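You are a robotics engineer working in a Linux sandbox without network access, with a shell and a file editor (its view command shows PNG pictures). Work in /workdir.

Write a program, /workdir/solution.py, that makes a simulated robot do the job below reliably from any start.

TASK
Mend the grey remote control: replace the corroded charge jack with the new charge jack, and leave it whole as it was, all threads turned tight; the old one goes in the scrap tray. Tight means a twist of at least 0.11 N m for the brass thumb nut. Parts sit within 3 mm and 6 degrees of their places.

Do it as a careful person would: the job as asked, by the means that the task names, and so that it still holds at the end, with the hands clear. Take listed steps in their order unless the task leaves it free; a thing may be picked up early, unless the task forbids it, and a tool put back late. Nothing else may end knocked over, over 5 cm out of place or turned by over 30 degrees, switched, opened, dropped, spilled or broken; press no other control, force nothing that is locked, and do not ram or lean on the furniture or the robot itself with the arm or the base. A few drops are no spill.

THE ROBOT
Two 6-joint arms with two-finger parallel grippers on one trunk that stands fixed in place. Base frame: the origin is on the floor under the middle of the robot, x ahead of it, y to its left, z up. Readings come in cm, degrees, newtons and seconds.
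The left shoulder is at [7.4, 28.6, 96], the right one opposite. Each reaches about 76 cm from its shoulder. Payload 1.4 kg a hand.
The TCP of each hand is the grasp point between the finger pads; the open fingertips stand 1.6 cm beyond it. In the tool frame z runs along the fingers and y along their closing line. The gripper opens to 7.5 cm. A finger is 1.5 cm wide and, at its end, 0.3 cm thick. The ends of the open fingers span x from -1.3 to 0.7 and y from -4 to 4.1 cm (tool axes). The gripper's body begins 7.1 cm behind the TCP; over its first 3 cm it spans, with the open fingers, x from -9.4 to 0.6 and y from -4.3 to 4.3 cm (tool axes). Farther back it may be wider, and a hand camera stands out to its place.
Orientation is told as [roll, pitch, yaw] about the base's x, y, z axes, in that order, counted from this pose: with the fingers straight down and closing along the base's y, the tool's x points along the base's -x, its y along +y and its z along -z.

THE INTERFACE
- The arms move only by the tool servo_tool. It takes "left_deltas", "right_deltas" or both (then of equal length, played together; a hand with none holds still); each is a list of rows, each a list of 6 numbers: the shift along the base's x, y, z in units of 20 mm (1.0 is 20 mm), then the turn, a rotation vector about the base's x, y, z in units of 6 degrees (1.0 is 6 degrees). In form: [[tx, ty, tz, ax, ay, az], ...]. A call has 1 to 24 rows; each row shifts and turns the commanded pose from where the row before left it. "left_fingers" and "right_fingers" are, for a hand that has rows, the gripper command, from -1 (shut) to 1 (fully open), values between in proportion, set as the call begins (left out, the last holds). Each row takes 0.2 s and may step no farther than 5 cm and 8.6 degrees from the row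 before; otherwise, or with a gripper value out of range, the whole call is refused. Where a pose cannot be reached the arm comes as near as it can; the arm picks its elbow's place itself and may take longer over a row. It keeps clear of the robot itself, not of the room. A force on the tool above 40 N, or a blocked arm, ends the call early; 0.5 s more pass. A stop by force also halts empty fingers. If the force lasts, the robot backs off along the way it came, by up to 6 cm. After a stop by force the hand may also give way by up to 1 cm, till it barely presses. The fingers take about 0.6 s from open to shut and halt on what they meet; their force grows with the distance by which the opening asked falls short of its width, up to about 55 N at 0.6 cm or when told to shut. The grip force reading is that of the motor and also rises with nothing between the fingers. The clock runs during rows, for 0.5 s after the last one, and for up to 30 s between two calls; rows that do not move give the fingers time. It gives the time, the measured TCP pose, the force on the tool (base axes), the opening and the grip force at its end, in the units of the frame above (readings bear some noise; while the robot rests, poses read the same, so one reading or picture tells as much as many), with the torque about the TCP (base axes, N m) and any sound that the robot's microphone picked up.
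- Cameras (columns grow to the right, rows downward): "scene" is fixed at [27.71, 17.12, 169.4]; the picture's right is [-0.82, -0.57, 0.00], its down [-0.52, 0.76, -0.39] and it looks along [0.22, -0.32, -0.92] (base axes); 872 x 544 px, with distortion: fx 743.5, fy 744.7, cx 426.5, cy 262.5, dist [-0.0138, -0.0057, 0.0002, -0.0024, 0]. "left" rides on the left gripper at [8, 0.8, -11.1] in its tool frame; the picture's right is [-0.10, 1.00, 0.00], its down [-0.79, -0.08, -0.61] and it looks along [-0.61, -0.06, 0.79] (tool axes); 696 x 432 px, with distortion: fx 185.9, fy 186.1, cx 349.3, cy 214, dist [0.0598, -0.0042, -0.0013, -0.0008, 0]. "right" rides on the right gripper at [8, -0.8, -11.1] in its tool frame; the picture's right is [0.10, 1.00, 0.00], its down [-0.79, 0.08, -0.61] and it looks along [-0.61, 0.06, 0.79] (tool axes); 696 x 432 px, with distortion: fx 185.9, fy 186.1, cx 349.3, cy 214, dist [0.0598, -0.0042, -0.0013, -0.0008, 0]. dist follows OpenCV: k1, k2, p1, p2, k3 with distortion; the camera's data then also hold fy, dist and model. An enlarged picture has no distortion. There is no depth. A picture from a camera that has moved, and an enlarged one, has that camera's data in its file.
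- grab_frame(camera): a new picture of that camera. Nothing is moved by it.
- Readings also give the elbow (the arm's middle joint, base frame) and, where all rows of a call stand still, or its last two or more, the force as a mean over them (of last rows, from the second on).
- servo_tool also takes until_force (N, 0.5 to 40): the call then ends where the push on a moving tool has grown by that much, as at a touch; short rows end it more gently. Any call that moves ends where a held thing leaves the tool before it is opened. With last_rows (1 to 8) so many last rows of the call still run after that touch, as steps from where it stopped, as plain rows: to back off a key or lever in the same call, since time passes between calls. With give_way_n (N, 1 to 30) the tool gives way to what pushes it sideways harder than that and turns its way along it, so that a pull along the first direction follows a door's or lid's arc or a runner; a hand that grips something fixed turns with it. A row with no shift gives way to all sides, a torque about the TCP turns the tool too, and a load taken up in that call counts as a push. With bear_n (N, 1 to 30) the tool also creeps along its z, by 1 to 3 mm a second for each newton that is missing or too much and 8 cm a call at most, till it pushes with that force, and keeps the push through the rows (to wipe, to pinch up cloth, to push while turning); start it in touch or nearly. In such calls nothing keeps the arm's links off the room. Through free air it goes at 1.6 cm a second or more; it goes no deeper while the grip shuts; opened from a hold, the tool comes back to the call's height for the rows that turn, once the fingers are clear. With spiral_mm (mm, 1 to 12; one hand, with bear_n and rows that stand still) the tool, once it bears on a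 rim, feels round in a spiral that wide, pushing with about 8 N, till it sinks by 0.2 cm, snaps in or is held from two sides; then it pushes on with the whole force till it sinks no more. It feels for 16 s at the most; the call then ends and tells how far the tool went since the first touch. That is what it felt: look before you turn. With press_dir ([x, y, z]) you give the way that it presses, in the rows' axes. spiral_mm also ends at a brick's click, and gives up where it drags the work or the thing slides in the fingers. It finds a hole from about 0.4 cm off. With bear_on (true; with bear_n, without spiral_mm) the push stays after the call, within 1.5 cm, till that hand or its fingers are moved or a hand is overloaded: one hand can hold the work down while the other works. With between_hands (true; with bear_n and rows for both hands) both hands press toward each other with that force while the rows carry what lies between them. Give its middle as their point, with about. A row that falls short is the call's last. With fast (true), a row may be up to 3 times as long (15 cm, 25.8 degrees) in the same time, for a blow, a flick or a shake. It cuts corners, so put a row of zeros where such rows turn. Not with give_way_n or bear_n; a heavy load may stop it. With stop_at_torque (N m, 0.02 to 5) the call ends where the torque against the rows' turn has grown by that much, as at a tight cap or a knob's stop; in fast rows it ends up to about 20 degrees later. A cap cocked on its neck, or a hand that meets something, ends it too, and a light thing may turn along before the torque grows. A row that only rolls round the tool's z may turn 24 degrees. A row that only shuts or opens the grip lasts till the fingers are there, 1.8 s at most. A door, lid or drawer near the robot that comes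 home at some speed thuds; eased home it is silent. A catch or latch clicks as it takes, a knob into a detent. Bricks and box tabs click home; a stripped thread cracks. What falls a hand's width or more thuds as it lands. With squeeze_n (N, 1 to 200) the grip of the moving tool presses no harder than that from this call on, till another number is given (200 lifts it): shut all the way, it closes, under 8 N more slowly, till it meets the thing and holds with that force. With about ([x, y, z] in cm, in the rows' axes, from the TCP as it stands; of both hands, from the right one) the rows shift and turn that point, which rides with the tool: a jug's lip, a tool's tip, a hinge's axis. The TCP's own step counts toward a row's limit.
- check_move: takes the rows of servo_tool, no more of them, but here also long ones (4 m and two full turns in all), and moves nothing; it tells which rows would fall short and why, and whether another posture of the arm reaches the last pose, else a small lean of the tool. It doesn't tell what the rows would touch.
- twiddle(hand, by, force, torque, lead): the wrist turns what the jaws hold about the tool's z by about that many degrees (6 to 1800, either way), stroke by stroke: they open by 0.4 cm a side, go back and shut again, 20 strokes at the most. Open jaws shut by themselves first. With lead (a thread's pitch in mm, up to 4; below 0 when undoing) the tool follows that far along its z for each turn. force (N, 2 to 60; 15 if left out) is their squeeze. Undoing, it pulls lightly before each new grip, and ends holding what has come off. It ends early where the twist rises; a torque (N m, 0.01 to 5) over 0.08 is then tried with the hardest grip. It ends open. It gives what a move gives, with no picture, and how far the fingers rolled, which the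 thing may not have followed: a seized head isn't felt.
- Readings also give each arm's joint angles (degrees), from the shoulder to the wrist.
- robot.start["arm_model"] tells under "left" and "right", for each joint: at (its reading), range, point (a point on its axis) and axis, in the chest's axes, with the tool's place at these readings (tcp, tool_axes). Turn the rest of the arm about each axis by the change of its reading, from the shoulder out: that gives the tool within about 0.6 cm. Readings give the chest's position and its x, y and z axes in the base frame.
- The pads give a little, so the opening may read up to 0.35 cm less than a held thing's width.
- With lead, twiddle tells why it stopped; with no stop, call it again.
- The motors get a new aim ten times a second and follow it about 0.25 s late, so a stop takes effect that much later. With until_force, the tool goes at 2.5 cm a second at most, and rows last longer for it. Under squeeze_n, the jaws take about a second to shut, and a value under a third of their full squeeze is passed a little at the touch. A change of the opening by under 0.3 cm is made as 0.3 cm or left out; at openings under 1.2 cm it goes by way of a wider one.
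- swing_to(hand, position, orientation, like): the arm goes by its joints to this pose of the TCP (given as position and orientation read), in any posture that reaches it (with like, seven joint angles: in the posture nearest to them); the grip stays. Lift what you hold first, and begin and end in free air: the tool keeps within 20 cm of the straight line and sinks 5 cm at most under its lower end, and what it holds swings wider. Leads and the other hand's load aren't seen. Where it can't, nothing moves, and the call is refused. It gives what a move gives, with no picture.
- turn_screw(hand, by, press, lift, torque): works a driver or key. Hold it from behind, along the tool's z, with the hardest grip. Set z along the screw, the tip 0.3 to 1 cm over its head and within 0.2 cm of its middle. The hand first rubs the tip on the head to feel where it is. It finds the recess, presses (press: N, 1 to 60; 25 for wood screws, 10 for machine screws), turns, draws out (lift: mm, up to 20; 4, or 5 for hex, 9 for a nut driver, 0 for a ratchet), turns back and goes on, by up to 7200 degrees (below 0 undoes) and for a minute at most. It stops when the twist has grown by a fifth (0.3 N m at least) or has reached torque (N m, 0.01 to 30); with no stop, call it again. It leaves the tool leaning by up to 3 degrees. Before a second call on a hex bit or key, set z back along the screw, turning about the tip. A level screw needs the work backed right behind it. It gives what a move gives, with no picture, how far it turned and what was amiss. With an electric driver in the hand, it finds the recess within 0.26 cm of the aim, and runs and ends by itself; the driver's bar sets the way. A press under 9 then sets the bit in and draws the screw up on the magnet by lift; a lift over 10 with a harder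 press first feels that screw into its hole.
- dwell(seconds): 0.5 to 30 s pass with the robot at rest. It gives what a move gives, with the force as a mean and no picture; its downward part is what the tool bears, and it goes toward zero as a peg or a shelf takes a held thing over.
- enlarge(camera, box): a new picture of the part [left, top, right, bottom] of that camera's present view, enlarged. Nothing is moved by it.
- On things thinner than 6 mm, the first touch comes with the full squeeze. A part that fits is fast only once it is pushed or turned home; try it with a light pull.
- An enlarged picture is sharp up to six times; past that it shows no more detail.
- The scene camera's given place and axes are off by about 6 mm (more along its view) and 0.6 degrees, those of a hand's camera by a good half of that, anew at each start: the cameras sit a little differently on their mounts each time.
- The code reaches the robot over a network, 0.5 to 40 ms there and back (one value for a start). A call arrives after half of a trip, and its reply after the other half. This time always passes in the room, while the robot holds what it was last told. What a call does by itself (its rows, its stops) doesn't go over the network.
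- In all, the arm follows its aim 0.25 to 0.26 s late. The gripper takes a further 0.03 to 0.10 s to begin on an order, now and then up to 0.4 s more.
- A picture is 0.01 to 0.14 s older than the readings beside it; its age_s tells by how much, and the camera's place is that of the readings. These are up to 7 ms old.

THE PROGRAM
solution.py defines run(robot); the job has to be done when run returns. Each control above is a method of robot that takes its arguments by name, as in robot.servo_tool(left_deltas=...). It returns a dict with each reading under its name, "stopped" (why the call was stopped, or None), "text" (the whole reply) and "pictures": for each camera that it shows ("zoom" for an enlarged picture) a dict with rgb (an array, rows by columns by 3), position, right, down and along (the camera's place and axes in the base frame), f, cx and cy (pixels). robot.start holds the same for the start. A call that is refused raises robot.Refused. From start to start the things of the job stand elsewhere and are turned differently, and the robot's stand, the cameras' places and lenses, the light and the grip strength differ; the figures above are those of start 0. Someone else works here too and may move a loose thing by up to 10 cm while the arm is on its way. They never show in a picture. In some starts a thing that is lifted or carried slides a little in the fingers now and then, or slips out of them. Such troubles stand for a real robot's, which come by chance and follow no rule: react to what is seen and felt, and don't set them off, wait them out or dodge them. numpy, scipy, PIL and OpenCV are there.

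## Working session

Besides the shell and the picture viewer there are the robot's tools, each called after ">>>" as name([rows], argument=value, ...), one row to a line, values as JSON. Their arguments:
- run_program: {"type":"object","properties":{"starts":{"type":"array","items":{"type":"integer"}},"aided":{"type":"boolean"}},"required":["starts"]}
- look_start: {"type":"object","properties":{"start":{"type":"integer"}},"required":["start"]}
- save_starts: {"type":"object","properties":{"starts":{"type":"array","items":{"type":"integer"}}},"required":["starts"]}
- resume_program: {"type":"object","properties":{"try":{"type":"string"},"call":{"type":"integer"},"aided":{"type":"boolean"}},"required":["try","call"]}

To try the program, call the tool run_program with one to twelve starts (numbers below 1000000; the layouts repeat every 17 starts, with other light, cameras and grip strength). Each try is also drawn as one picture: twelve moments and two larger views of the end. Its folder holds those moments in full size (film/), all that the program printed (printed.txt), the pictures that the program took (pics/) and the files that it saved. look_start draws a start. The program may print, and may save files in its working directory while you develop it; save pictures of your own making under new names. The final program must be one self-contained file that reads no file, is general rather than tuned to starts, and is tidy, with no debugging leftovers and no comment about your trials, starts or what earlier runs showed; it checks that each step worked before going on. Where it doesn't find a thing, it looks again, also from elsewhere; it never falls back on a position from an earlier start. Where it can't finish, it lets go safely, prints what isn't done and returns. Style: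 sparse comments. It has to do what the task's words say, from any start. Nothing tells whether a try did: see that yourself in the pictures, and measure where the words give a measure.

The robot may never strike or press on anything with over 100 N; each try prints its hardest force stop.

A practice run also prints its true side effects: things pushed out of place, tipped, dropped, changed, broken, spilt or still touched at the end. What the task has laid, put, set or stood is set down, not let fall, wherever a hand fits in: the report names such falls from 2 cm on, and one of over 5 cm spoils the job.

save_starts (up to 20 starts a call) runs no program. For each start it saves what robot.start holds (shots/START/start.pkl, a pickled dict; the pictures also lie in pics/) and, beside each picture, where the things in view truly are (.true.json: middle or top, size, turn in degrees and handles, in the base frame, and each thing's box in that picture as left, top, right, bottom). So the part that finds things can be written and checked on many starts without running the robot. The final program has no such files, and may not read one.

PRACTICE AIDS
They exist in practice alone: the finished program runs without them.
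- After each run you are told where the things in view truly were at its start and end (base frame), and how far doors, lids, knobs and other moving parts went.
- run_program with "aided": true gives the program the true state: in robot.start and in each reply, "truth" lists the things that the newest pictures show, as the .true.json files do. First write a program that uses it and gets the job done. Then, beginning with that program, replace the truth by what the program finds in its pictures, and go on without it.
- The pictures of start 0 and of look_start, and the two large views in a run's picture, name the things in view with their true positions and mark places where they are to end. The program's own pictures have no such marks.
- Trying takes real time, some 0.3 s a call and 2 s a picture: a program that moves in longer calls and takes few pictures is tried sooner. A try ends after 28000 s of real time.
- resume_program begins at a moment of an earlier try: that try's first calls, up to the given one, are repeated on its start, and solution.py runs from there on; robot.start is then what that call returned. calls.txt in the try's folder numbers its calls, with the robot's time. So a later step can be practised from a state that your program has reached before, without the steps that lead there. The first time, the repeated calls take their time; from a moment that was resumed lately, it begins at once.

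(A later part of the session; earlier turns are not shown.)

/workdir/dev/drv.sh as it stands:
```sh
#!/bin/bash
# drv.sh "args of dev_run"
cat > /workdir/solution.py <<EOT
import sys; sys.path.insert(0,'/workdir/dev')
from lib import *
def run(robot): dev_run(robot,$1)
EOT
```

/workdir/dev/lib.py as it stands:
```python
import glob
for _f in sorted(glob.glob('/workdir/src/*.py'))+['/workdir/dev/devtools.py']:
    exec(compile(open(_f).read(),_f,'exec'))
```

>>> run_program(starts=[600,601,602,603,604,605,606,607,608,609,610,611])

```text
start 600: the program ran to its end; ended at 889 s after 556 calls; force stops 0; side effects: none; picture: runs/080_start600/film.png
truly, at the start (base frame, cm): yellow battery pack middle [46.9, -7.0, 81.5], turned -90.0 degrees; red pack clamp middle [46.9, -13.3, 82.4], turned -90.0 degrees; new charge jack middle [41.2, -3.4, 75.9], turned -146.0 degrees; brass thumb nut middle [46.9, -15.4, 83.2], turned -90.0 degrees; scrap tray top [54.9, 10.0, 75.6], turned -103.0 degrees; grey remote control middle [52.9, -11.2, 79.4], turned -90.0 degrees; repair board middle [52.5, -13.2, 76.2], turned -90.0 degrees; scrap tray middle [54.9, 10.0, 76.1], turned -103.0 degrees
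truly, at the end (base frame, cm): yellow battery pack middle [46.9, -7.0, 81.5], turned -90.0 degrees; red pack clamp middle [46.8, -13.3, 82.4], turned -91.0 degrees; new charge jack middle [46.9, -3.0, 79.2], turned -90.0 degrees; brass thumb nut middle [46.8, -15.3, 83.2], turned 49.0 degrees; corroded charge jack middle [54.9, 10.3, 76.3], turned -90.0 degrees; scrap tray top [54.9, 10.0, 75.6], turned -103.0 degrees; brown carton right bottom flap middle [60.2, 44.5, 74.4], turned to -0.0 degrees (shut 90.0, open 0.0); brown carton back bottom flap middle [59.8, 47.5, 75.1], turned to 0.0 degrees (shut 90.0, open 0.0); grey remote control middle [52.9, -11.2, 79.4], turned -91.0 degrees; repair board middle [52.4, -13.1, 76.2], turned -90.0 degrees; scrap tray middle [54.9, 10.0, 76.1], turned -103.0 degrees; brown carton right wall middle [68.0, 44.5, 74.4], turned to 2.0 degrees (shut 90.0, open 0.0); brown carton back wall middle [68.0, 47.5, 75.1], turned to 178.0 degrees (shut 90.0, open 0.0); brown carton front bottom flap middle [59.8, 61.5, 74.2], turned to 0.0 degrees (shut 90.0, open 0.0); brown carton left bottom flap middle [60.2, 64.5, 74.8], turned to 0.0 degrees (shut 90.0, open 0.0)
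truly, parts that move: brown carton right bottom flap turns from 90 (shut) to 0 (open) degrees: -0 at the start, -0 to -0 on the way, -0 at the end; brown carton back bottom flap turns from 90 (shut) to 0 (open) degrees: 0 at the start, 0 to 0 on the way, 0 at the end; brown carton right wall turns from 90 (shut) to 0 (open) degrees: 2 at the start, 2 to 2 on the way, 2 at the end; brown carton back wall turns from 90 (shut) to 0 (open) degrees: 178 at the start, 178 to 178 on the way, 178 at the end; brown carton front bottom flap turns from 90 (shut) to 0 (open) degrees: 0 at the start, 0 to 0 on the way, 0 at the end; brown carton left bottom flap turns from 90 (shut) to 0 (open) degrees: 0 at the start, 0 to 0 on the way, 0 at the end; brown carton right top flap turns from 90 (shut) to 0 (open) degrees: -0 at the start, -0 to -0 on the way, -0 at the end
The new jack is in, the remote control is whole again, and the old jack is in the scrap tray.

start 601: the program ran to its end; ended at 864 s after 537 calls; force stops 0; side effects: none; picture: runs/080_start601/film.png
truly, at the start (base frame, cm): yellow battery pack middle [31.9, -2.1, 81.5], turned -90.0 degrees; red pack clamp middle [31.9, -8.3, 82.4], turned -90.0 degrees; new charge jack middle [38.9, 6.0, 75.9], turned -32.0 degrees; brass thumb nut middle [31.9, -10.4, 83.2], turned -90.0 degrees; scrap tray top [38.4, 15.1, 75.6], turned -80.0 degrees; grey remote control middle [37.9, -6.2, 79.4], turned -90.0 degrees; repair board middle [37.5, -8.2, 76.2], turned -90.0 degrees; scrap tray middle [38.4, 15.1, 76.1], turned -80.0 degrees
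truly, at the end (base frame, cm): yellow battery pack middle [31.9, -2.0, 81.5], turned -90.0 degrees; red pack clamp middle [31.8, -8.3, 82.4], turned -90.0 degrees; new charge jack middle [31.9, 1.9, 79.2], turned -90.0 degrees; brass thumb nut middle [31.8, -10.4, 83.2], turned -46.0 degrees; corroded charge jack middle [38.3, 14.5, 76.3], turned -90.0 degrees; scrap tray top [38.4, 15.1, 75.6], turned -81.0 degrees; brown carton right bottom flap middle [45.3, 49.5, 74.4], turned to -0.0 degrees (shut 90.0, open 0.0); brown carton back bottom flap middle [44.9, 52.5, 75.1], turned to 0.0 degrees (shut 90.0, open 0.0); scrap tray middle [38.4, 15.1, 76.1], turned -81.0 degrees; brown carton right wall middle [53.0, 49.5, 74.4], turned to 2.0 degrees (shut 90.0, open 0.0); orange t-shirt middle [55.7, -52.6, 77.7], its own corners (two of the hem, then the upper outer ends) [[57.7, -58.1, 74.3], [54.0, -52.7, 74.1], [57.5, -43.4, 74.1], [60.7, -50.5, 74.1]], the middle of its top edge [57.4, -48.7, 79.3], 17% lying open; grey remote control middle [37.9, -6.2, 79.4], turned -90.0 degrees; brown carton back wall middle [53.0, 52.5, 75.1], turned to 178.0 degrees (shut 90.0, open 0.0); repair board middle [37.5, -8.2, 76.2], turned -90.0 degrees; red tape gun middle [57.4, 30.9, 76.9], turned 2.0 degrees; brown carton front bottom flap middle [44.9, 66.5, 74.2], turned to 0.0 degrees (shut 90.0, open 0.0)
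truly, parts that move: brown carton right bottom flap turns from 90 (shut) to 0 (open) degrees: -0 at the start, -0 to -0 on the way, -0 at the end; brown carton back bottom flap turns from 90 (shut) to 0 (open) degrees: 0 at the start, 0 to 0 on the way, 0 at the end; brown carton right wall turns from 90 (shut) to 0 (open) degrees: 2 at the start, 2 to 2 on the way, 2 at the end; brown carton back wall turns from 90 (shut) to 0 (open) degrees: 178 at the start, 178 to 178 on the way, 178 at the end; brown carton front bottom flap turns from 90 (shut) to 0 (open) degrees: 0 at the start, 0 to 0 on the way, 0 at the end; brown carton right top flap turns from 90 (shut) to 0 (open) degrees: -0 at the start, -0 to -0 on the way, -0 at the end
The new jack is in, the remote control is whole again, and the old jack is in the scrap tray.

start 602: the program ran to its end; ended at 865 s after 544 calls; force stops 0; side effects: none; picture: runs/080_start602/film.png
truly, at the start (base frame, cm): yellow battery pack middle [41.9, -12.1, 81.5], turned -90.0 degrees; red pack clamp middle [41.9, -18.3, 82.4], turned -90.0 degrees; new charge jack middle [44.1, -1.1, 75.9], turned 178.0 degrees; brass thumb nut middle [41.9, -20.4, 83.2], turned -90.0 degrees; scrap tray top [52.0, 3.3, 75.6], turned -90.0 degrees; grey remote control middle [47.9, -16.2, 79.4], turned -90.0 degrees; repair board middle [47.5, -18.2, 76.2], turned -90.0 degrees; scrap tray middle [52.0, 3.3, 76.1], turned -90.0 degrees
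truly, at the end (base frame, cm): yellow battery pack middle [41.9, -12.1, 81.5], turned -91.0 degrees; red pack clamp middle [41.7, -18.4, 82.4], turned -90.0 degrees; new charge jack middle [41.9, -8.1, 79.2], turned -90.0 degrees; brass thumb nut middle [41.8, -20.4, 83.2], turned 26.0 degrees; corroded charge jack middle [52.1, 2.4, 76.3], turned -89.0 degrees; scrap tray top [52.0, 3.3, 75.6], turned -90.0 degrees; grey remote control middle [47.8, -16.3, 79.4], turned -91.0 degrees; repair board middle [47.4, -18.2, 76.2], turned -90.0 degrees; brown carton back bottom flap middle [54.9, 42.5, 75.1], turned to 0.0 degrees (shut 90.0, open 0.0); brown carton right bottom flap middle [55.3, 39.5, 74.4], turned to -0.0 degrees (shut 90.0, open 0.0); brown carton front bottom flap middle [54.9, 56.5, 74.2], turned to 0.0 degrees (shut 90.0, open 0.0); brown carton left bottom flap middle [55.3, 59.5, 74.8], turned to 0.0 degrees (shut 90.0, open 0.0); brown carton back wall middle [63.0, 42.5, 75.1], turned to 178.0 degrees (shut 90.0, open 0.0); brown carton right wall middle [63.0, 39.5, 74.4], turned to 2.0 degrees (shut 90.0, open 0.0)
truly, parts that move: brown carton right bottom flap turns from 90 (shut) to 0 (open) degrees: -0 at the start, -0 to -0 on the way, -0 at the end; brown carton back bottom flap turns from 90 (shut) to 0 (open) degrees: 0 at the start, 0 to 0 on the way, 0 at the end; brown carton right wall turns from 90 (shut) to 0 (open) degrees: 2 at the start, 2 to 2 on the way, 2 at the end; brown carton front bottom flap turns from 90 (shut) to 0 (open) degrees: 0 at the start, 0 to 0 on the way, 0 at the end; brown carton left bottom flap turns from 90 (shut) to 0 (open) degrees: 0 at the start, 0 to 0 on the way, 0 at the end; brown carton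 back wall turns from 90 (shut) to 0 (open) degrees: 178 at the start, 178 to 178 on the way, 178 at the end; brown carton right top flap turns from 90 (shut) to 0 (open) degrees: -0 at the start, -0 to -0 on the way, -0 at the end
The new jack is in, the remote control is whole again, and the old jack is in the scrap tray.

start 603: the program ran to its end; ended at 910 s after 572 calls; force stops 0; side effects: none; picture: runs/080_start603/film.png
truly, at the start (base frame, cm): yellow battery pack middle [46.9, -7.0, 81.5], turned -90.0 degrees; red pack clamp middle [46.9, -13.3, 82.4], turned -90.0 degrees; new charge jack middle [50.5, 2.2, 75.9], turned 49.0 degrees; brass thumb nut middle [46.9, -15.4, 83.2], turned -90.0 degrees; scrap tray top [57.0, 8.3, 75.6], turned -90.0 degrees; grey remote control middle [52.9, -11.2, 79.4], turned -90.0 degrees; scrap tray middle [57.0, 8.3, 76.1], turned -90.0 degrees; repair board middle [52.5, -13.2, 76.2], turned -90.0 degrees
truly, at the end (base frame, cm): yellow battery pack middle [46.8, -6.9, 81.5], turned -90.0 degrees; red pack clamp middle [46.8, -13.2, 82.4], turned -90.0 degrees; new charge jack middle [46.9, -3.0, 79.2], turned -90.0 degrees; brass thumb nut middle [46.8, -15.3, 83.2], turned -39.0 degrees; corroded charge jack middle [56.8, 8.2, 76.3], turned -70.0 degrees; scrap tray top [57.0, 8.3, 75.6], turned -90.0 degrees; grey remote control middle [52.9, -11.1, 79.4], turned -90.0 degrees; repair board middle [52.5, -13.2, 76.2], turned -90.0 degrees; brown carton right bottom flap middle [60.2, 44.5, 74.4], turned to -0.0 degrees (shut 90.0, open 0.0); brown carton back bottom flap middle [59.8, 47.5, 75.1], turned to 0.0 degrees (shut 90.0, open 0.0)
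truly, parts that move: brown carton right bottom flap turns from 90 (shut) to 0 (open) degrees: -0 at the start, -0 to -0 on the way, -0 at the end; brown carton back bottom flap turns from 90 (shut) to 0 (open) degrees: 0 at the start, 0 to 0 on the way, 0 at the end; brown carton right wall turns from 90 (shut) to 0 (open) degrees: 2 at the start, 2 to 2 on the way, 2 at the end; brown carton front bottom flap turns from 90 (shut) to 0 (open) degrees: 0 at the start, 0 to 0 on the way, 0 at the end; brown carton back wall turns from 90 (shut) to 0 (open) degrees: 178 at the start, 178 to 178 on the way, 178 at the end; brown carton right top flap turns from 90 (shut) to 0 (open) degrees: -0 at the start, -0 to -0 on the way, -0 at the end
While trying to put the pack clamp back: the pack clamp has moved
The new jack is in, the remote control is whole again, and the old jack is in the scrap tray.

start 604: the program ran to its end; ended at 847 s after 525 calls; force stops 0; side effects: none; picture: runs/080_start604/film.png
truly, at the start (base frame, cm): yellow battery pack middle [41.9, 7.9, 81.5], turned -90.0 degrees; red pack clamp middle [41.9, 1.7, 82.4], turned -90.0 degrees; new charge jack middle [36.9, 10.7, 75.9], turned -84.0 degrees; brass thumb nut middle [41.9, -0.4, 83.2], turned -90.0 degrees; scrap tray top [44.9, 26.5, 75.6], turned 45.0 degrees; scrap tray middle [44.9, 26.5, 76.1], turned 45.0 degrees; grey remote control middle [47.9, 3.8, 79.4], turned -90.0 degrees; repair board middle [47.5, 1.8, 76.2], turned -90.0 degrees
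truly, at the end (base frame, cm): yellow battery pack middle [41.8, 7.8, 81.5], turned -90.0 degrees; red pack clamp middle [41.8, 1.5, 82.4], turned -90.0 degrees; new charge jack middle [41.8, 11.7, 79.2], turned -90.0 degrees; brass thumb nut middle [41.8, -0.6, 83.2], turned -27.0 degrees; corroded charge jack middle [44.8, 26.3, 76.3], turned -90.0 degrees; scrap tray top [44.9, 26.5, 75.6], turned 45.0 degrees; scrap tray middle [44.9, 26.5, 76.1], turned 45.0 degrees; orange t-shirt middle [65.7, -42.6, 77.7], its own corners (two of the hem, then the upper outer ends) [[67.7, -48.1, 74.3], [64.0, -42.7, 74.1], [67.5, -33.4, 74.1], [70.7, -40.5, 74.1]], the middle of its top edge [67.4, -38.7, 79.3], 17% lying open; grey remote control middle [47.8, 3.6, 79.4], turned -90.0 degrees; brown carton right bottom flap middle [55.3, 59.5, 74.4], turned to -0.0 degrees (shut 90.0, open 0.0); brown carton back bottom flap middle [54.9, 62.5, 75.1], turned to 0.0 degrees (shut 90.0, open 0.0); repair board middle [47.5, 1.8, 76.2], turned -90.0 degrees; blue lead middle [62.5, -59.5, 74.3]
truly, parts that move: brown carton right bottom flap turns from 90 (shut) to 0 (open) degrees: -0 at the start, -0 to -0 on the way, -0 at the end; brown carton back bottom flap turns from 90 (shut) to 0 (open) degrees: 0 at the start, 0 to 0 on the way, 0 at the end; brown carton right wall turns from 90 (shut) to 0 (open) degrees: 2 at the start, 2 to 2 on the way, 2 at the end; brown carton back wall turns from 90 (shut) to 0 (open) degrees: 178 at the start, 178 to 178 on the way, 178 at the end
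The new jack is in, the remote control is whole again, and the old jack is in the scrap tray.

start 605: the program ran to its end; ended at 909 s after 572 calls; force stops 0; side effects: none; picture: runs/080_start605/film.png
truly, at the start (base frame, cm): yellow battery pack middle [41.9, -12.1, 81.5], turned -90.0 degrees; red pack clamp middle [41.9, -18.3, 82.4], turned -90.0 degrees; new charge jack middle [52.3, -4.1, 75.9], turned -1.0 degrees; brass thumb nut middle [41.9, -20.4, 83.2], turned -90.0 degrees; corroded charge jack middle [41.9, -8.1, 79.2], turned -90.0 degrees; scrap tray top [52.0, 3.3, 75.6], turned -90.0 degrees; grey remote control middle [47.9, -16.2, 79.4], turned -90.0 degrees; repair board middle [47.5, -18.2, 76.2], turned -90.0 degrees; scrap tray middle [52.0, 3.3, 76.1], turned -90.0 degrees
truly, at the end (base frame, cm): yellow battery pack middle [41.9, -12.1, 81.5], turned -91.0 degrees; red pack clamp middle [41.7, -18.4, 82.4], turned -90.0 degrees; new charge jack middle [41.9, -8.1, 79.2], turned -90.0 degrees; brass thumb nut middle [41.8, -20.4, 83.2], turned 20.0 degrees; corroded charge jack middle [51.6, 3.0, 76.3], turned -90.0 degrees; scrap tray top [52.0, 3.3, 75.6], turned -90.0 degrees; grey remote control middle [47.8, -16.3, 79.4], turned -91.0 degrees; repair board middle [47.4, -18.2, 76.2], turned -90.0 degrees; brown carton back bottom flap middle [54.9, 42.5, 75.1], turned to 0.0 degrees (shut 90.0, open 0.0); brown carton right bottom flap middle [55.3, 39.5, 74.4], turned to -0.0 degrees (shut 90.0, open 0.0); brown carton front bottom flap middle [54.9, 56.5, 74.2], turned to 0.0 degrees (shut 90.0, open 0.0); brown carton right wall middle [63.0, 39.5, 74.4], turned to 2.0 degrees (shut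 90.0, open 0.0); brown carton back wall middle [63.0, 42.5, 75.1], turned to 178.0 degrees (shut 90.0, open 0.0); brown carton left bottom flap middle [55.3, 59.5, 74.8], turned to 0.0 degrees (shut 90.0, open 0.0); scrap tray middle [52.0, 3.3, 76.1], turned -90.0 degrees
truly, parts that move: brown carton right bottom flap turns from 90 (shut) to 0 (open) degrees: -0 at the start, -0 to -0 on the way, -0 at the end; brown carton back bottom flap turns from 90 (shut) to 0 (open) degrees: 0 at the start, 0 to 0 on the way, 0 at the end; brown carton front bottom flap turns from 90 (shut) to 0 (open) degrees: 0 at the start, 0 to 0 on the way, 0 at the end; brown carton right wall turns from 90 (shut) to 0 (open) degrees: 2 at the start, 2 to 2 on the way, 2 at the end; brown carton back wall turns from 90 (shut) to 0 (open) degrees: 178 at the start, 178 to 178 on the way, 178 at the end; brown carton left bottom flap turns from 90 (shut) to 0 (open) degrees: 0 at the start, 0 to 0 on the way, 0 at the end; brown carton right top flap turns from 90 (shut) to 0 (open) degrees: -0 at the start, -0 to -0 on the way, -0 at the end
While trying to put the pack clamp back: the pack clamp has moved
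The new jack is in, the remote control is whole again, and the old jack is in the scrap tray.

start 606: the program ran to its end; ended at 2008 s after 1550 calls; force stops 0; side effects: none; picture: runs/080_start606/film.png
truly, at the start (base frame, cm): yellow battery pack middle [41.9, -7.1, 81.5], turned -90.0 degrees; red pack clamp middle [41.9, -13.3, 82.4], turned -90.0 degrees; new charge jack middle [50.3, 1.2, 75.9], turned 93.0 degrees; brass thumb nut middle [41.9, -15.4, 83.2], turned -90.0 degrees; scrap tray top [52.0, 8.3, 75.6], turned -90.0 degrees; grey remote control middle [47.9, -11.2, 79.4], turned -90.0 degrees; repair board middle [47.5, -13.2, 76.2], turned -90.0 degrees; scrap tray middle [52.0, 8.3, 76.1], turned -90.0 degrees
truly, at the end (base frame, cm): yellow battery pack middle [34.8, 8.8, 76.6], turned -90.0 degrees; red pack clamp middle [37.7, -35.2, 76.1], turned -90.0 degrees; new charge jack middle [42.9, -2.1, 75.9], turned 82.0 degrees; brass thumb nut middle [47.8, -33.2, 75.9], turned 40.0 degrees; corroded charge jack middle [51.9, 7.8, 76.3], turned -90.0 degrees; scrap tray top [52.0, 8.3, 75.6], turned -90.0 degrees; grey remote control middle [47.9, -11.1, 79.4], turned -90.0 degrees; brown carton right bottom flap middle [55.3, 44.5, 74.4], turned to -0.0 degrees (shut 90.0, open 0.0); brown carton back bottom flap middle [54.9, 47.5, 75.1], turned to 0.0 degrees (shut 90.0, open 0.0); repair board middle [47.5, -13.2, 76.2], turned -90.0 degrees; scrap tray middle [52.0, 8.3, 76.1], turned -90.0 degrees; brown carton right wall middle [63.0, 44.5, 74.4], turned to 2.0 degrees (shut 90.0, open 0.0); brown carton back wall middle [63.0, 47.5, 75.1], turned to 178.0 degrees (shut 90.0, open 0.0);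 brown carton front bottom flap middle [54.9, 61.5, 74.2], turned to 0.0 degrees (shut 90.0, open 0.0); brown carton left bottom flap middle [55.3, 64.5, 74.8], turned to 0.0 degrees (shut 90.0, open 0.0)
truly, parts that move: brown carton right bottom flap turns from 90 (shut) to 0 (open) degrees: -0 at the start, -0 to -0 on the way, -0 at the end; brown carton back bottom flap turns from 90 (shut) to 0 (open) degrees: 0 at the start, 0 to 0 on the way, 0 at the end; brown carton right wall turns from 90 (shut) to 0 (open) degrees: 2 at the start, 2 to 2 on the way, 2 at the end; brown carton back wall turns from 90 (shut) to 0 (open) degrees: 178 at the start, 178 to 178 on the way, 178 at the end; brown carton front bottom flap turns from 90 (shut) to 0 (open) degrees: 0 at the start, 0 to 0 on the way, 0 at the end; brown carton right top flap turns from 90 (shut) to 0 (open) degrees: -0 at the start, -0 to -0 on the way, -0 at the end; brown carton left bottom flap turns from 90 (shut) to 0 (open) degrees: 0 at the start, 0 to 0 on the way, 0 at the end
While trying to fit the new jack: the new jack has moved
While trying to fit the new jack: the new jack was not found
While trying to fit the new jack: the new jack was not found
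While trying to fit the new jack: the new jack was not found
While trying to fit the new jack: the new jack was not found
While trying to fit the new jack: the new jack was not found
While trying to fit the new jack: the new jack was not found
While trying to fit the new jack: the new jack was not found
Not done: fit the new jack; put the battery pack back; put the pack clamp back; screw the thumb nut tight; take the hands away

start 607: the program ran to its end; ended at 850 s after 535 calls; force stops 0; side effects: none; picture: runs/080_start607/film.png
truly, at the start (base frame, cm): yellow battery pack middle [41.9, -2.0, 81.5], turned -90.0 degrees; red pack clamp middle [41.9, -8.3, 82.4], turned -90.0 degrees; new charge jack middle [48.7, 6.3, 75.9], turned 10.0 degrees; brass thumb nut middle [41.9, -10.4, 83.2], turned -90.0 degrees; corroded charge jack middle [41.9, 1.9, 79.2], turned -90.0 degrees; scrap tray top [37.0, 13.0, 75.6], turned -29.0 degrees; scrap tray middle [37.0, 13.0, 76.1], turned -29.0 degrees; grey remote control middle [47.9, -6.2, 79.4], turned -90.0 degrees; repair board middle [47.5, -8.2, 76.2], turned -90.0 degrees
truly, at the end (base frame, cm): yellow battery pack middle [41.9, -2.0, 81.5], turned -90.0 degrees; red pack clamp middle [41.9, -8.3, 82.4], turned -90.0 degrees; new charge jack middle [41.9, 1.9, 79.2], turned -90.0 degrees; brass thumb nut middle [41.8, -10.4, 83.2], turned -12.0 degrees; corroded charge jack middle [36.5, 12.6, 76.3], turned -89.0 degrees; scrap tray top [37.0, 13.0, 75.6], turned -29.0 degrees; scrap tray middle [37.0, 13.0, 76.1], turned -29.0 degrees; grey remote control middle [47.9, -6.2, 79.4], turned -90.0 degrees; brown carton right bottom flap middle [55.2, 49.5, 74.4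], turned to -0.0 degrees (shut 90.0, open 0.0); brown carton back bottom flap middle [54.8, 52.5, 75.1], turned to 0.0 degrees (shut 90.0, open 0.0); repair board middle [47.5, -8.2, 76.2], turned -90.0 degrees; orange t-shirt middle [65.8, -52.6, 77.7], its own corners (two of the hem, then the upper outer ends) [[67.8, -58.1, 74.3], [64.1, -52.7, 74.1], [67.5, -43.3, 74.1], [70.7, -50.5, 74.1]], the middle of its top edge [67.5, -48.7, 79.3], 17% lying open; brown carton right wall middle [63.0, 49.5, 74.4], turned to 2.0 degrees (shut 90.0, open 0.0)
truly, parts that move: brown carton right bottom flap turns from 90 (shut) to 0 (open) degrees: -0 at the start, -0 to -0 on the way, -0 at the end; brown carton back bottom flap turns from 90 (shut) to 0 (open) degrees: 0 at the start, 0 to 0 on the way, 0 at the end; brown carton right wall turns from 90 (shut) to 0 (open) degrees: 2 at the start, 2 to 2 on the way, 2 at the end; brown carton back wall turns from 90 (shut) to 0 (open) degrees: 178 at the start, 178 to 178 on the way, 178 at the end; brown carton back top flap turns from 90 (shut) to 0 (open) degrees: 0 at the start, 0 to 0 on the way, 0 at the end
The new jack is in, the remote control is whole again, and the old jack is in the scrap tray.

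start 608: the program ran to its end; ended at 887 s after 551 calls; force stops 0; side effects: none; picture: runs/080_start608/film.png
truly, at the start (base frame, cm): yellow battery pack middle [36.9, -7.0, 81.5], turned -90.0 degrees; red pack clamp middle [36.9, -13.3, 82.4], turned -90.0 degrees; new charge jack middle [38.8, 5.7, 75.9], turned 141.0 degrees; brass thumb nut middle [36.9, -15.4, 83.2], turned -90.0 degrees; corroded charge jack middle [36.9, -3.1, 79.2], turned -90.0 degrees; scrap tray top [47.0, 8.3, 75.6], turned -90.0 degrees; grey remote control middle [42.9, -11.2, 79.4], turned -90.0 degrees; repair board middle [42.5, -13.2, 76.2], turned -90.0 degrees; scrap tray middle [47.0, 8.3, 76.1], turned -90.0 degrees
truly, at the end (base frame, cm): yellow battery pack middle [36.7, -7.2, 81.5], turned -90.0 degrees; red pack clamp middle [36.8, -13.5, 82.4], turned -90.0 degrees; new charge jack middle [36.7, -3.3, 79.2], turned -89.0 degrees; brass thumb nut middle [36.7, -15.6, 83.2], turned 3.0 degrees; corroded charge jack middle [47.1, 7.8, 76.3], turned -89.0 degrees; scrap tray top [46.9, 8.3, 75.6], turned -90.0 degrees; brown carton right bottom flap middle [50.2, 44.5, 74.4], turned to -0.0 degrees (shut 90.0, open 0.0); brown carton back bottom flap middle [49.8, 47.5, 75.1], turned to 0.0 degrees (shut 90.0, open 0.0); grey remote control middle [42.7, -11.4, 79.4], turned -90.0 degrees; repair board middle [42.4, -13.2, 76.2], turned -90.0 degrees; brown carton right wall middle [58.0, 44.5, 74.4], turned to 2.0 degrees (shut 90.0, open 0.0); brown carton back wall middle [58.0, 47.5, 75.1], turned to 178.0 degrees (shut 90.0, open 0.0); brown carton front bottom flap middle [49.8, 61.5, 74.2], turned to 0.0 degrees (shut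 90.0, open 0.0); brown carton left bottom flap middle [50.2, 64.5, 74.8], turned to 0.0 degrees (shut 90.0, open 0.0); scrap tray middle [46.9, 8.3, 76.1], turned -90.0 degrees; red tape gun middle [62.3, 25.9, 76.9], turned 2.0 degrees
truly, parts that move: brown carton right bottom flap turns from 90 (shut) to 0 (open) degrees: -0 at the start, -0 to -0 on the way, -0 at the end; brown carton back bottom flap turns from 90 (shut) to 0 (open) degrees: 0 at the start, 0 to 0 on the way, 0 at the end; brown carton right wall turns from 90 (shut) to 0 (open) degrees: 2 at the start, 2 to 2 on the way, 2 at the end; brown carton back wall turns from 90 (shut) to 0 (open) degrees: 178 at the start, 178 to 178 on the way, 178 at the end; brown carton front bottom flap turns from 90 (shut) to 0 (open) degrees: 0 at the start, 0 to 0 on the way, 0 at the end; brown carton left bottom flap turns from 90 (shut) to 0 (open) degrees: 0 at the start, 0 to 0 on the way, 0 at the end; brown carton right top flap turns from 90 (shut) to 0 (open) degrees: -0 at the start, -0 to -0 on the way, -0 at the end; brown carton back top flap turns from 90 (shut) to 0 (open) degrees: 0 at the start, 0 to 0 on the way, 0 at the end
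The new jack is in, the remote control is whole again, and the old jack is in the scrap tray.

start 609: the program ran to its end; ended at 845 s after 537 calls; force stops 0; side effects: none; picture: runs/080_start609/film.png
truly, at the start (base frame, cm): yellow battery pack middle [41.9, 8.0, 81.5], turned -90.0 degrees; red pack clamp middle [41.9, 1.7, 82.4], turned -90.0 degrees; new charge jack middle [37.1, 21.2, 75.9], turned 23.0 degrees; brass thumb nut middle [41.9, -0.4, 83.2], turned -90.0 degrees; scrap tray top [52.0, 23.3, 75.6], turned -90.0 degrees; grey remote control middle [47.9, 3.8, 79.4], turned -90.0 degrees; scrap tray middle [52.0, 23.3, 76.1], turned -90.0 degrees; repair board middle [47.5, 1.8, 76.2], turned -90.0 degrees; orange t-shirt middle [65.8, -42.6, 77.7], its own corners (two of the hem, then the upper outer ends) [[67.8, -48.1, 74.3], [64.1, -42.7, 74.1], [67.5, -33.3, 74.1], [70.7, -40.5, 74.1]], the middle of its top edge [67.5, -38.7, 79.3], 17% lying open
truly, at the end (base frame, cm): yellow battery pack middle [41.8, 7.8, 81.5], turned -90.0 degrees; red pack clamp middle [41.8, 1.5, 82.4], turned -90.0 degrees; new charge jack middle [41.8, 11.8, 79.2], turned -90.0 degrees; brass thumb nut middle [41.8, -0.5, 83.2], turned 151.0 degrees; corroded charge jack middle [51.9, 22.7, 76.3], turned -89.0 degrees; scrap tray top [52.0, 23.4, 75.6], turned -90.0 degrees; scrap tray middle [52.0, 23.4, 76.1], turned -90.0 degrees; brown carton right bottom flap middle [55.2, 59.5, 74.4], turned to -0.0 degrees (shut 90.0, open 0.0); grey remote control middle [47.8, 3.7, 79.4], turned -90.0 degrees; brown carton back bottom flap middle [54.8, 62.5, 75.1], turned to 0.0 degrees (shut 90.0, open 0.0); orange t-shirt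 middle [65.8, -42.6, 77.7], its own corners (two of the hem, then the upper outer ends) [[67.8, -48.1, 74.3], [64.1, -42.7, 74.1], [67.5, -33.3, 74.1], [70.7, -40.5, 74.1]], the middle of its top edge [67.5, -38.7, 79.3], 17% lying open
truly, parts that move: brown carton right bottom flap turns from 90 (shut) to 0 (open) degrees: -0 at the start, -0 to -0 on the way, -0 at the end; brown carton back bottom flap turns from 90 (shut) to 0 (open) degrees: 0 at the start, 0 to 0 on the way, 0 at the end; brown carton right wall turns from 90 (shut) to 0 (open) degrees: 2 at the start, 2 to 2 on the way, 2 at the end; brown carton back wall turns from 90 (shut) to 0 (open) degrees: 178 at the start, 178 to 178 on the way, 178 at the end; brown carton right top flap turns from 90 (shut) to 0 (open) degrees: -0 at the start, -0 to -0 on the way, -0 at the end
While trying to take the thumb nut off: the right arm stopped: stopped in row 15 (right hand): the held thing left the tool; the commanded pose is now the measured one
While trying to put the battery pack back: the battery pack has moved
The new jack is in, the remote control is whole again, and the old jack is in the scrap tray.

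start 610: the program ran to its end; ended at 892 s after 562 calls; force stops 1, the hardest at 40 N; side effects: none; picture: runs/080_start610/film.png
truly, at the start (base frame, cm): yellow battery pack middle [36.9, -7.0, 81.5], turned -90.0 degrees; red pack clamp middle [36.9, -13.3, 82.4], turned -90.0 degrees; new charge jack middle [31.1, -12.3, 75.9], turned 162.0 degrees; brass thumb nut middle [36.9, -15.4, 83.2], turned -90.0 degrees; corroded charge jack middle [36.9, -3.1, 79.2], turned -90.0 degrees; scrap tray top [47.0, 8.3, 75.6], turned -90.0 degrees; grey remote control middle [42.9, -11.2, 79.4], turned -90.0 degrees; repair board middle [42.5, -13.2, 76.2], turned -90.0 degrees; scrap tray middle [47.0, 8.3, 76.1], turned -90.0 degrees
truly, at the end (base frame, cm): yellow battery pack middle [36.8, -7.1, 81.5], turned -91.0 degrees; red pack clamp middle [36.7, -13.4, 82.4], turned -91.0 degrees; new charge jack middle [36.9, -3.1, 79.2], turned -91.0 degrees; brass thumb nut middle [36.8, -15.4, 83.2], turned 95.0 degrees; corroded charge jack middle [46.8, 7.9, 76.3], turned -90.0 degrees; scrap tray top [47.0, 8.3, 75.6], turned -90.0 degrees; brown carton right bottom flap middle [50.2, 44.5, 74.4], turned to -0.0 degrees (shut 90.0, open 0.0); brown carton back bottom flap middle [49.8, 47.5, 75.1], turned to 0.0 degrees (shut 90.0, open 0.0); grey remote control middle [42.8, -11.3, 79.4], turned -91.0 degrees; brown carton right wall middle [58.0, 44.5, 74.4], turned to 2.0 degrees (shut 90.0, open 0.0); repair board middle [42.4, -13.2, 76.2], turned -90.0 degrees; brown carton back wall middle [58.0, 47.5, 75.1], turned to 178.0 degrees (shut 90.0, open 0.0); brown carton front bottom flap middle [49.8, 61.5, 74.2], turned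 to 0.0 degrees (shut 90.0, open 0.0); red tape gun middle [62.3, 25.9, 76.9], turned 2.0 degrees; scrap tray middle [47.0, 8.3, 76.1], turned -90.0 degrees; brown carton left bottom flap middle [50.2, 64.5, 74.8], turned to 0.0 degrees (shut 90.0, open 0.0)
truly, parts that move: brown carton right bottom flap turns from 90 (shut) to 0 (open) degrees: -0 at the start, -0 to -0 on the way, -0 at the end; brown carton back bottom flap turns from 90 (shut) to 0 (open) degrees: 0 at the start, 0 to 0 on the way, 0 at the end; brown carton right wall turns from 90 (shut) to 0 (open) degrees: 2 at the start, 2 to 2 on the way, 2 at the end; brown carton back wall turns from 90 (shut) to 0 (open) degrees: 178 at the start, 178 to 178 on the way, 178 at the end; brown carton front bottom flap turns from 90 (shut) to 0 (open) degrees: 0 at the start, 0 to 0 on the way, 0 at the end; brown carton left bottom flap turns from 90 (shut) to 0 (open) degrees: 0 at the start, 0 to 0 on the way, 0 at the end; brown carton right top flap turns from 90 (shut) to 0 (open) degrees: -0 at the start, -0 to -0 on the way, -0 at the end
The new jack is in, the remote control is whole again, and the old jack is in the scrap tray.

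start 611: the program ran to its end; ended at 862 s after 538 calls; force stops 0; side effects: none; picture: runs/080_start611/film.png
truly, at the start (base frame, cm): yellow battery pack middle [46.9, 2.9, 81.5], turned -90.0 degrees; red pack clamp middle [46.9, -3.3, 82.4], turned -90.0 degrees; new charge jack middle [41.2, 10.8, 75.9], turned -104.0 degrees; brass thumb nut middle [46.9, -5.4, 83.2], turned -90.0 degrees; scrap tray top [57.0, 18.3, 75.6], turned -90.0 degrees; grey remote control middle [52.9, -1.2, 79.4], turned -90.0 degrees; scrap tray middle [57.0, 18.3, 76.1], turned -90.0 degrees; repair board middle [52.5, -3.2, 76.2], turned -90.0 degrees
truly, at the end (base frame, cm): yellow battery pack middle [46.8, 3.0, 81.5], turned -90.0 degrees; red pack clamp middle [46.9, -3.3, 82.4], turned -90.0 degrees; new charge jack middle [46.8, 6.9, 79.2], turned -90.0 degrees; brass thumb nut middle [46.8, -5.4, 83.2], turned -36.0 degrees; corroded charge jack middle [57.0, 18.1, 76.3], turned -90.0 degrees; scrap tray top [57.0, 18.3, 75.6], turned -90.0 degrees; scrap tray middle [57.0, 18.3, 76.1], turned -90.0 degrees; brown carton right bottom flap middle [60.3, 54.5, 74.4], turned to -0.0 degrees (shut 90.0, open 0.0); brown carton back bottom flap middle [59.9, 57.5, 75.1], turned to 0.0 degrees (shut 90.0, open 0.0); brown carton right wall middle [68.0, 54.5, 74.4], turned to 2.0 degrees (shut 90.0, open 0.0); grey remote control middle [52.8, -1.2, 79.4], turned -90.0 degrees
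truly, parts that move: brown carton right bottom flap turns from 90 (shut) to 0 (open) degrees: -0 at the start, -0 to -0 on the way, -0 at the end; brown carton back bottom flap turns from 90 (shut) to 0 (open) degrees: 0 at the start, 0 to 0 on the way, 0 at the end; brown carton right wall turns from 90 (shut) to 0 (open) degrees: 2 at the start, 2 to 2 on the way, 2 at the end; brown carton back wall turns from 90 (shut) to 0 (open) degrees: 178 at the start, 178 to 178 on the way, 178 at the end; brown carton right top flap turns from 90 (shut) to 0 (open) degrees: -0 at the start, -0 to -0 on the way, -0 at the end
The new jack is in, the remote control is whole again, and the old jack is in the scrap tray.
```

```bash
cd /workdir && cp solution.py dev/solution_080.py && rm -rf dev/src_080 && cp -r src dev/src_080 && dev/drv.sh "attempts=2,stop=5"
```

```text
(no output)
```

>>> run_program(starts=[606], aided=true)

```text
start 606: the program ran to its end; ended at 534 s after 323 calls; force stops 1, the hardest at 40 N; side effects: none; picture: runs/081_start606/film.png
truly, at the start (base frame, cm): yellow battery pack middle [41.9, -7.1, 81.5], turned -90.0 degrees; red pack clamp middle [41.9, -13.3, 82.4], turned -90.0 degrees; new charge jack middle [50.3, 1.2, 75.9], turned 93.0 degrees; brass thumb nut middle [41.9, -15.4, 83.2], turned -90.0 degrees; scrap tray top [52.0, 8.3, 75.6], turned -90.0 degrees; grey remote control middle [47.9, -11.2, 79.4], turned -90.0 degrees; repair board middle [47.5, -13.2, 76.2], turned -90.0 degrees; scrap tray middle [52.0, 8.3, 76.1], turned -90.0 degrees
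truly, at the end (base frame, cm): yellow battery pack middle [34.7, 8.6, 76.6], turned -90.0 degrees; red pack clamp middle [37.9, -32.3, 76.1], turned -90.0 degrees; new charge jack middle [41.8, -2.9, 79.2], turned -90.0 degrees; brass thumb nut middle [47.8, -33.3, 75.9], turned 54.0 degrees; scrap tray top [52.0, 8.3, 75.6], turned -90.0 degrees; grey remote control middle [47.8, -11.0, 79.4], turned -90.0 degrees; repair board middle [47.5, -13.2, 76.2], turned -90.0 degrees; scrap tray middle [52.0, 8.3, 76.1], turned -90.0 degrees; repair leaflet middle [74.4, -14.3, 87.3], turned -88.0 degrees; red tape gun middle [67.4, 25.9, 76.9], turned 2.0 degrees
truly, parts that move: brown carton right bottom flap turns from 90 (shut) to 0 (open) degrees: -0 at the start, -0 to -0 on the way, -0 at the end; brown carton back bottom flap turns from 90 (shut) to 0 (open) degrees: 0 at the start, 0 to 0 on the way, 0 at the end; brown carton right wall turns from 90 (shut) to 0 (open) degrees: 2 at the start, 2 to 2 on the way, 2 at the end; brown carton back wall turns from 90 (shut) to 0 (open) degrees: 178 at the start, 178 to 178 on the way, 178 at the end; brown carton front bottom flap turns from 90 (shut) to 0 (open) degrees: 0 at the start, 0 to 0 on the way, 0 at the end; brown carton left bottom flap turns from 90 (shut) to 0 (open) degrees: 0 at the start, 0 to 0 on the way, 0 at the end; brown carton right top flap turns from 90 (shut) to 0 (open) degrees: -0 at the start, -0 to -0 on the way, -0 at the end
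0@0 1@22 2@141 3@163 4@210 5@251 real 682s
```

```bash
cd /workdir && cat dev/pics.py; sed -n 245,400p runs/080_start606/calls.txt | cut -c1-60 | awk '{print $1,$2,$3,$4}' | paste -sd'|' | cut -c1-3000; ls runs/080_start606/pics | grep png | wc -l; ls runs/080_start606/pics | grep png | tail -3; cat dev/rig.py
```

```text
# pics.py RUN from to cols scale : the program's own pictures -> /tmp/k.png
import sys,glob,cv2,numpy as np,os
r,a,b,c,s=sys.argv[1],int(sys.argv[2]),int(sys.argv[3]),int(sys.argv[4]),float(sys.argv[5])
F=[f for f in sorted(glob.glob(f'/workdir/runs/{r}/pics/*.png')) if a<=int(os.path.basename(f).split('_')[0])<=b]
I=[]
for f in F:
    im=cv2.resize(cv2.imread(f),(int(696*s),int(432*s)),interpolation=cv2.INTER_AREA); cv2.putText(im,os.path.basename(f)[:-4],(4,14),0,.5,(0,255,255),1); I.append(im)
print(len(I))
while len(I)%c: I.append(I[0]*0)
cv2.imwrite('/tmp/k.png',np.vstack([np.hstack(I[i:i+c]) for i in range(0,len(I),c)]))
245 418.6 s servo_tool|246 418.6 s enlarge|247 419.4 s swing_to|248 422.6 s servo_tool|249 422.6 s enlarge|250 426.4 s servo_tool|251 427.1 s servo_tool|252 428.0 s servo_tool|253 430.5 s servo_tool|254 430.5 s enlarge|255 431.5 s swing_to|256 434.6 s servo_tool|257 438.3 s servo_tool|258 438.4 s enlarge|259 438.5 s enlarge|260 439.2 s enlarge|261 440.0 s servo_tool|262 440.7 s servo_tool|263 441.4 s swing_to|264 444.6 s servo_tool|265 448.9 s servo_tool|266 448.9 s enlarge|267 449.0 s enlarge|268 449.0 s enlarge|269 449.4 s enlarge|270 450.2 s swing_to|271 453.3 s servo_tool|272 453.3 s enlarge|273 454.3 s dwell|274 454.3 s enlarge|275 454.4 s enlarge|276 454.4 s enlarge|277 455.2 s swing_to|278 458.9 s servo_tool|279 458.9 s enlarge|280 459.0 s enlarge|281 459.0 s enlarge|282 459.0 s enlarge|283 459.3 s enlarge|284 460.4 s swing_to|285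 464.0 s servo_tool|286 464.0 s enlarge|287 464.1 s enlarge|288 464.1 s enlarge|289 464.8 s swing_to|290 468.5 s servo_tool|291 468.5 s enlarge|292 468.5 s enlarge|293 468.6 s enlarge|294 469.3 s swing_to|295 474.7 s servo_tool|296 474.7 s enlarge|297 475.2 s enlarge|298 475.3 s enlarge|299 476.0 s swing_to|300 481.4 s servo_tool|301 482.1 s swing_to|302 487.0 s servo_tool|303 487.0 s enlarge|304 487.1 s enlarge|305 487.1 s enlarge|306 487.4 s enlarge|307 488.2 s swing_to|308 491.5 s servo_tool|309 491.5 s enlarge|310 491.5 s enlarge|311 491.6 s enlarge|312 491.6 s enlarge|313 492.6 s swing_to|314 496.7 s servo_tool|315 496.7 s enlarge|316 496.8 s enlarge|317 496.8 s enlarge|318 496.9 s enlarge|319 497.1 s enlarge|320 498.2 s swing_to|321 502.3 s servo_tool|322 502.3 s enlarge|323 502.3 s enlarge|324 502.4 s enlarge|325 502.7 s enlarge|326 502.7 s enlarge|327 503.1 s enlarge|328 503.3 s enlarge|329 504.3 s swing_to|330 508.6 s servo_tool|331 508.6 s enlarge|332 508.7 s enlarge|333 508.7 s enlarge|334 508.8 s enlarge|335 509.8 s swing_to|336 514.7 s servo_tool|337 514.7 s enlarge|338 514.8 s enlarge|339 514.8 s enlarge|340 515.5 s swing_to|341 520.9 s servo_tool|342 522.1 s servo_tool|343 522.8 s swing_to|344 528.4 s servo_tool|345 530.1 s servo_tool|346 530.1 s enlarge|347 530.1 s enlarge|348 530.9 s swing_to|349 535.5 s servo_tool|350 535.5 s enlarge|351 535.5 s enlarge|352 536.3 s swing_to|353 538.6 s servo_tool|354 544.0 s servo_tool|355 545.3 s servo_tool|356 545.3 s enlarge|357 545.3 s enlarge|358 547.4 s swing_to|359 552.7 s servo_tool|360 553.4 s swing_to|361 558.8 s servo_tool|362 559.7 s servo_tool|363 559.7 s enlarge|364 559.8 s enlarge|365 563.0 s swing_to|366 565.4 s servo_tool|367 570.7 s servo_tool|368 574.4 s servo_tool|369 574.4 s enlarge|370 577.0 s servo_tool|371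 577.0 s enlarge|372 579.4 s servo_tool|373 580.8 s servo_tool|374 580.8 s enlarge|375 582.1 s servo_tool|376 584.7 s servo_tool|377 584.7 s enlarge|378 585.5 s swing_to|379 590.8 s servo_tool|380 594.5 s servo_tool|381 599.2 s servo_tool|382 602.8 s servo_tool|383 605.1 s servo_tool|384 607.4 s servo_tool|385 610.2 s servo_tool|386 614.8
765
997_zoom.png
998_zoom.png
999_zoom.png
import sys; sys.path.insert(0,'/workdir/dev')
from lib import *
import traceback
def run(robot):
    robot=Counted(robot); job=Repair(robot); out=[]; rng=np.random.default_rng(int(robot.start['left_position'][0]*100))
    def att(tag,i,f):
        save_job(job,i); print('=====',tag,robot.n,file=LOGF); out.append(f'{tag}@{robot.n}')
        for k in range(6):
            try:
                if k: job.recover()
                f(); return True
            except Trouble as e: out.append(f'[{robot.n} {str(e)[:70]}]'); print('TROUBLE',e,file=LOGF); save_job(job,i)
        out.append('GAVE UP'); return False
    def drop(part,x,y):
        job.pick(part); arm=job.fitter(part)
        arm.travel(arm.leant(flat(x,y,7)@inv(arm.held),rng.uniform(25,45)))
        arm.grip(6); part.lose(arm.tool@arm.held); arm.load=None
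    S=job.steps()
    try:
        for i in range(5): assert att(i,i,S[i][1])
        for i,part,x,y in ((5,job.new,0,21),(6,job.pack,-2,22),(7,job.clamp,-1,-17),(8,job.nut,6,-16)):
            att('drop',i,lambda:drop(part,x,y))
            att(i,i,S[i][1]); out.append(TRUTH(job.left,part))
    except Exception: out.append(traceback.format_exc()[-700:])
    print(*out)
```

```bash
cd /workdir && python dev/pics.py 080_start606 259 298 5 0.38
```

```text
7
```

View /tmp/k.png

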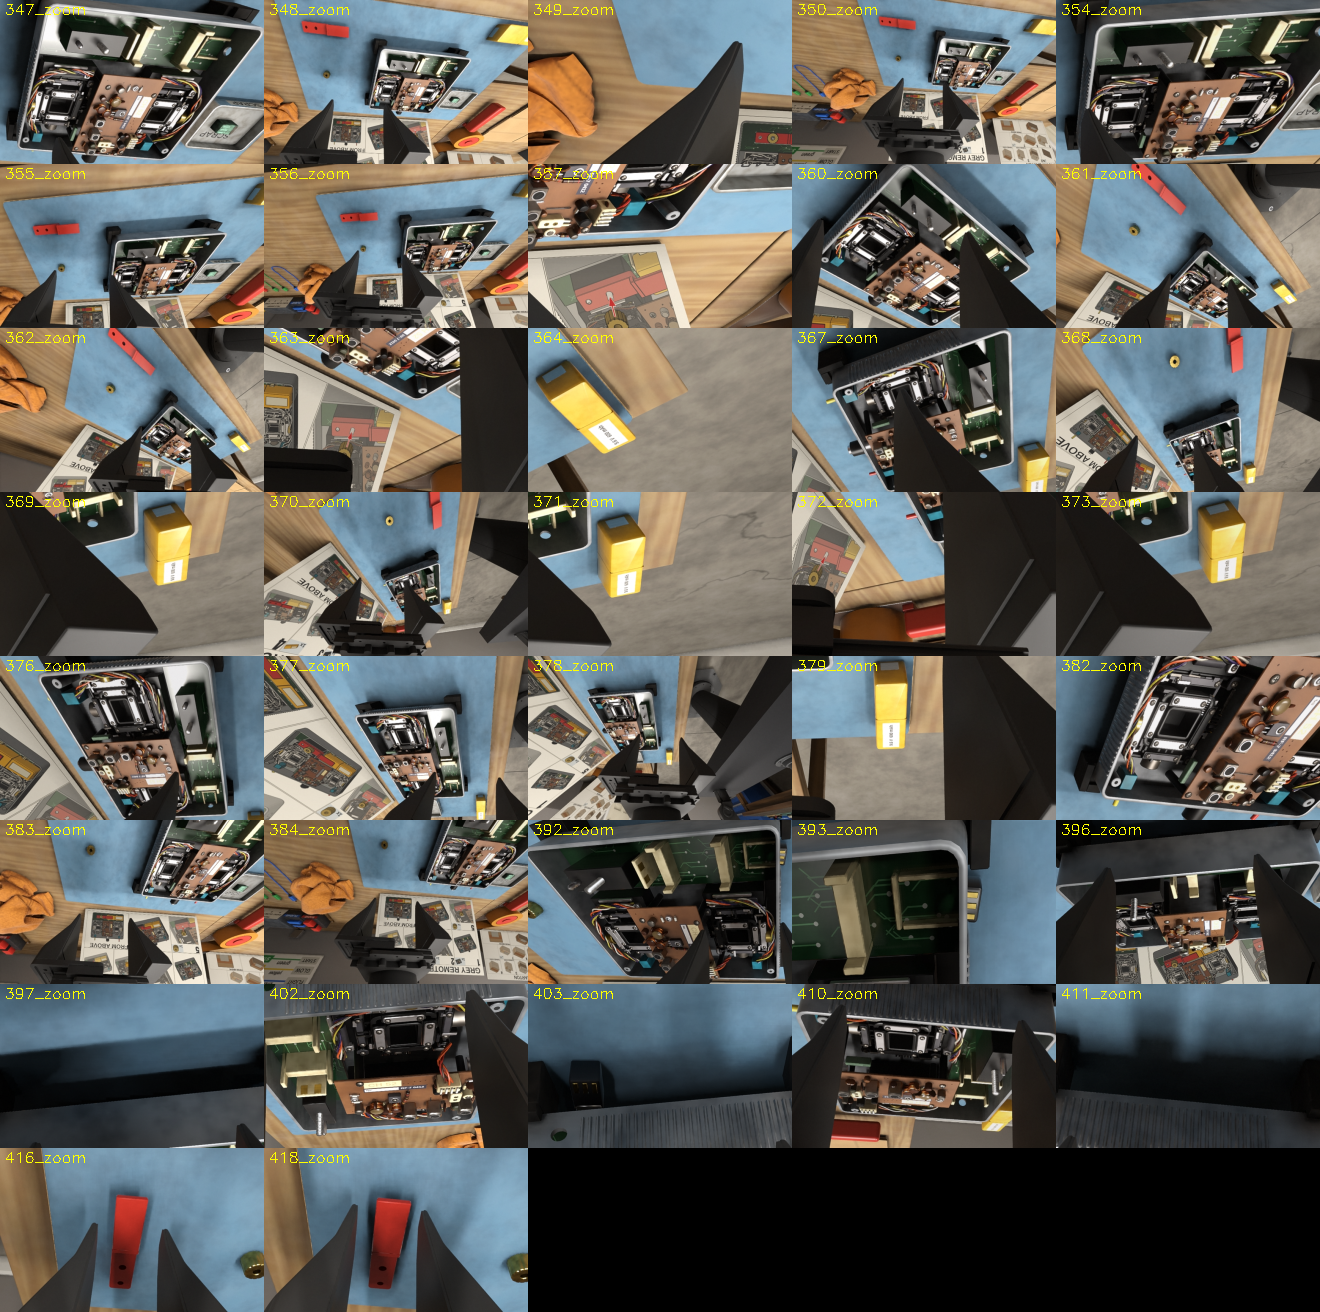

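```bash
cd /workdir && python dev/pics.py 080_start606 346 420 5 0.38 && cp /tmp/k.png /tmp/k2.png
```

```text
37
```

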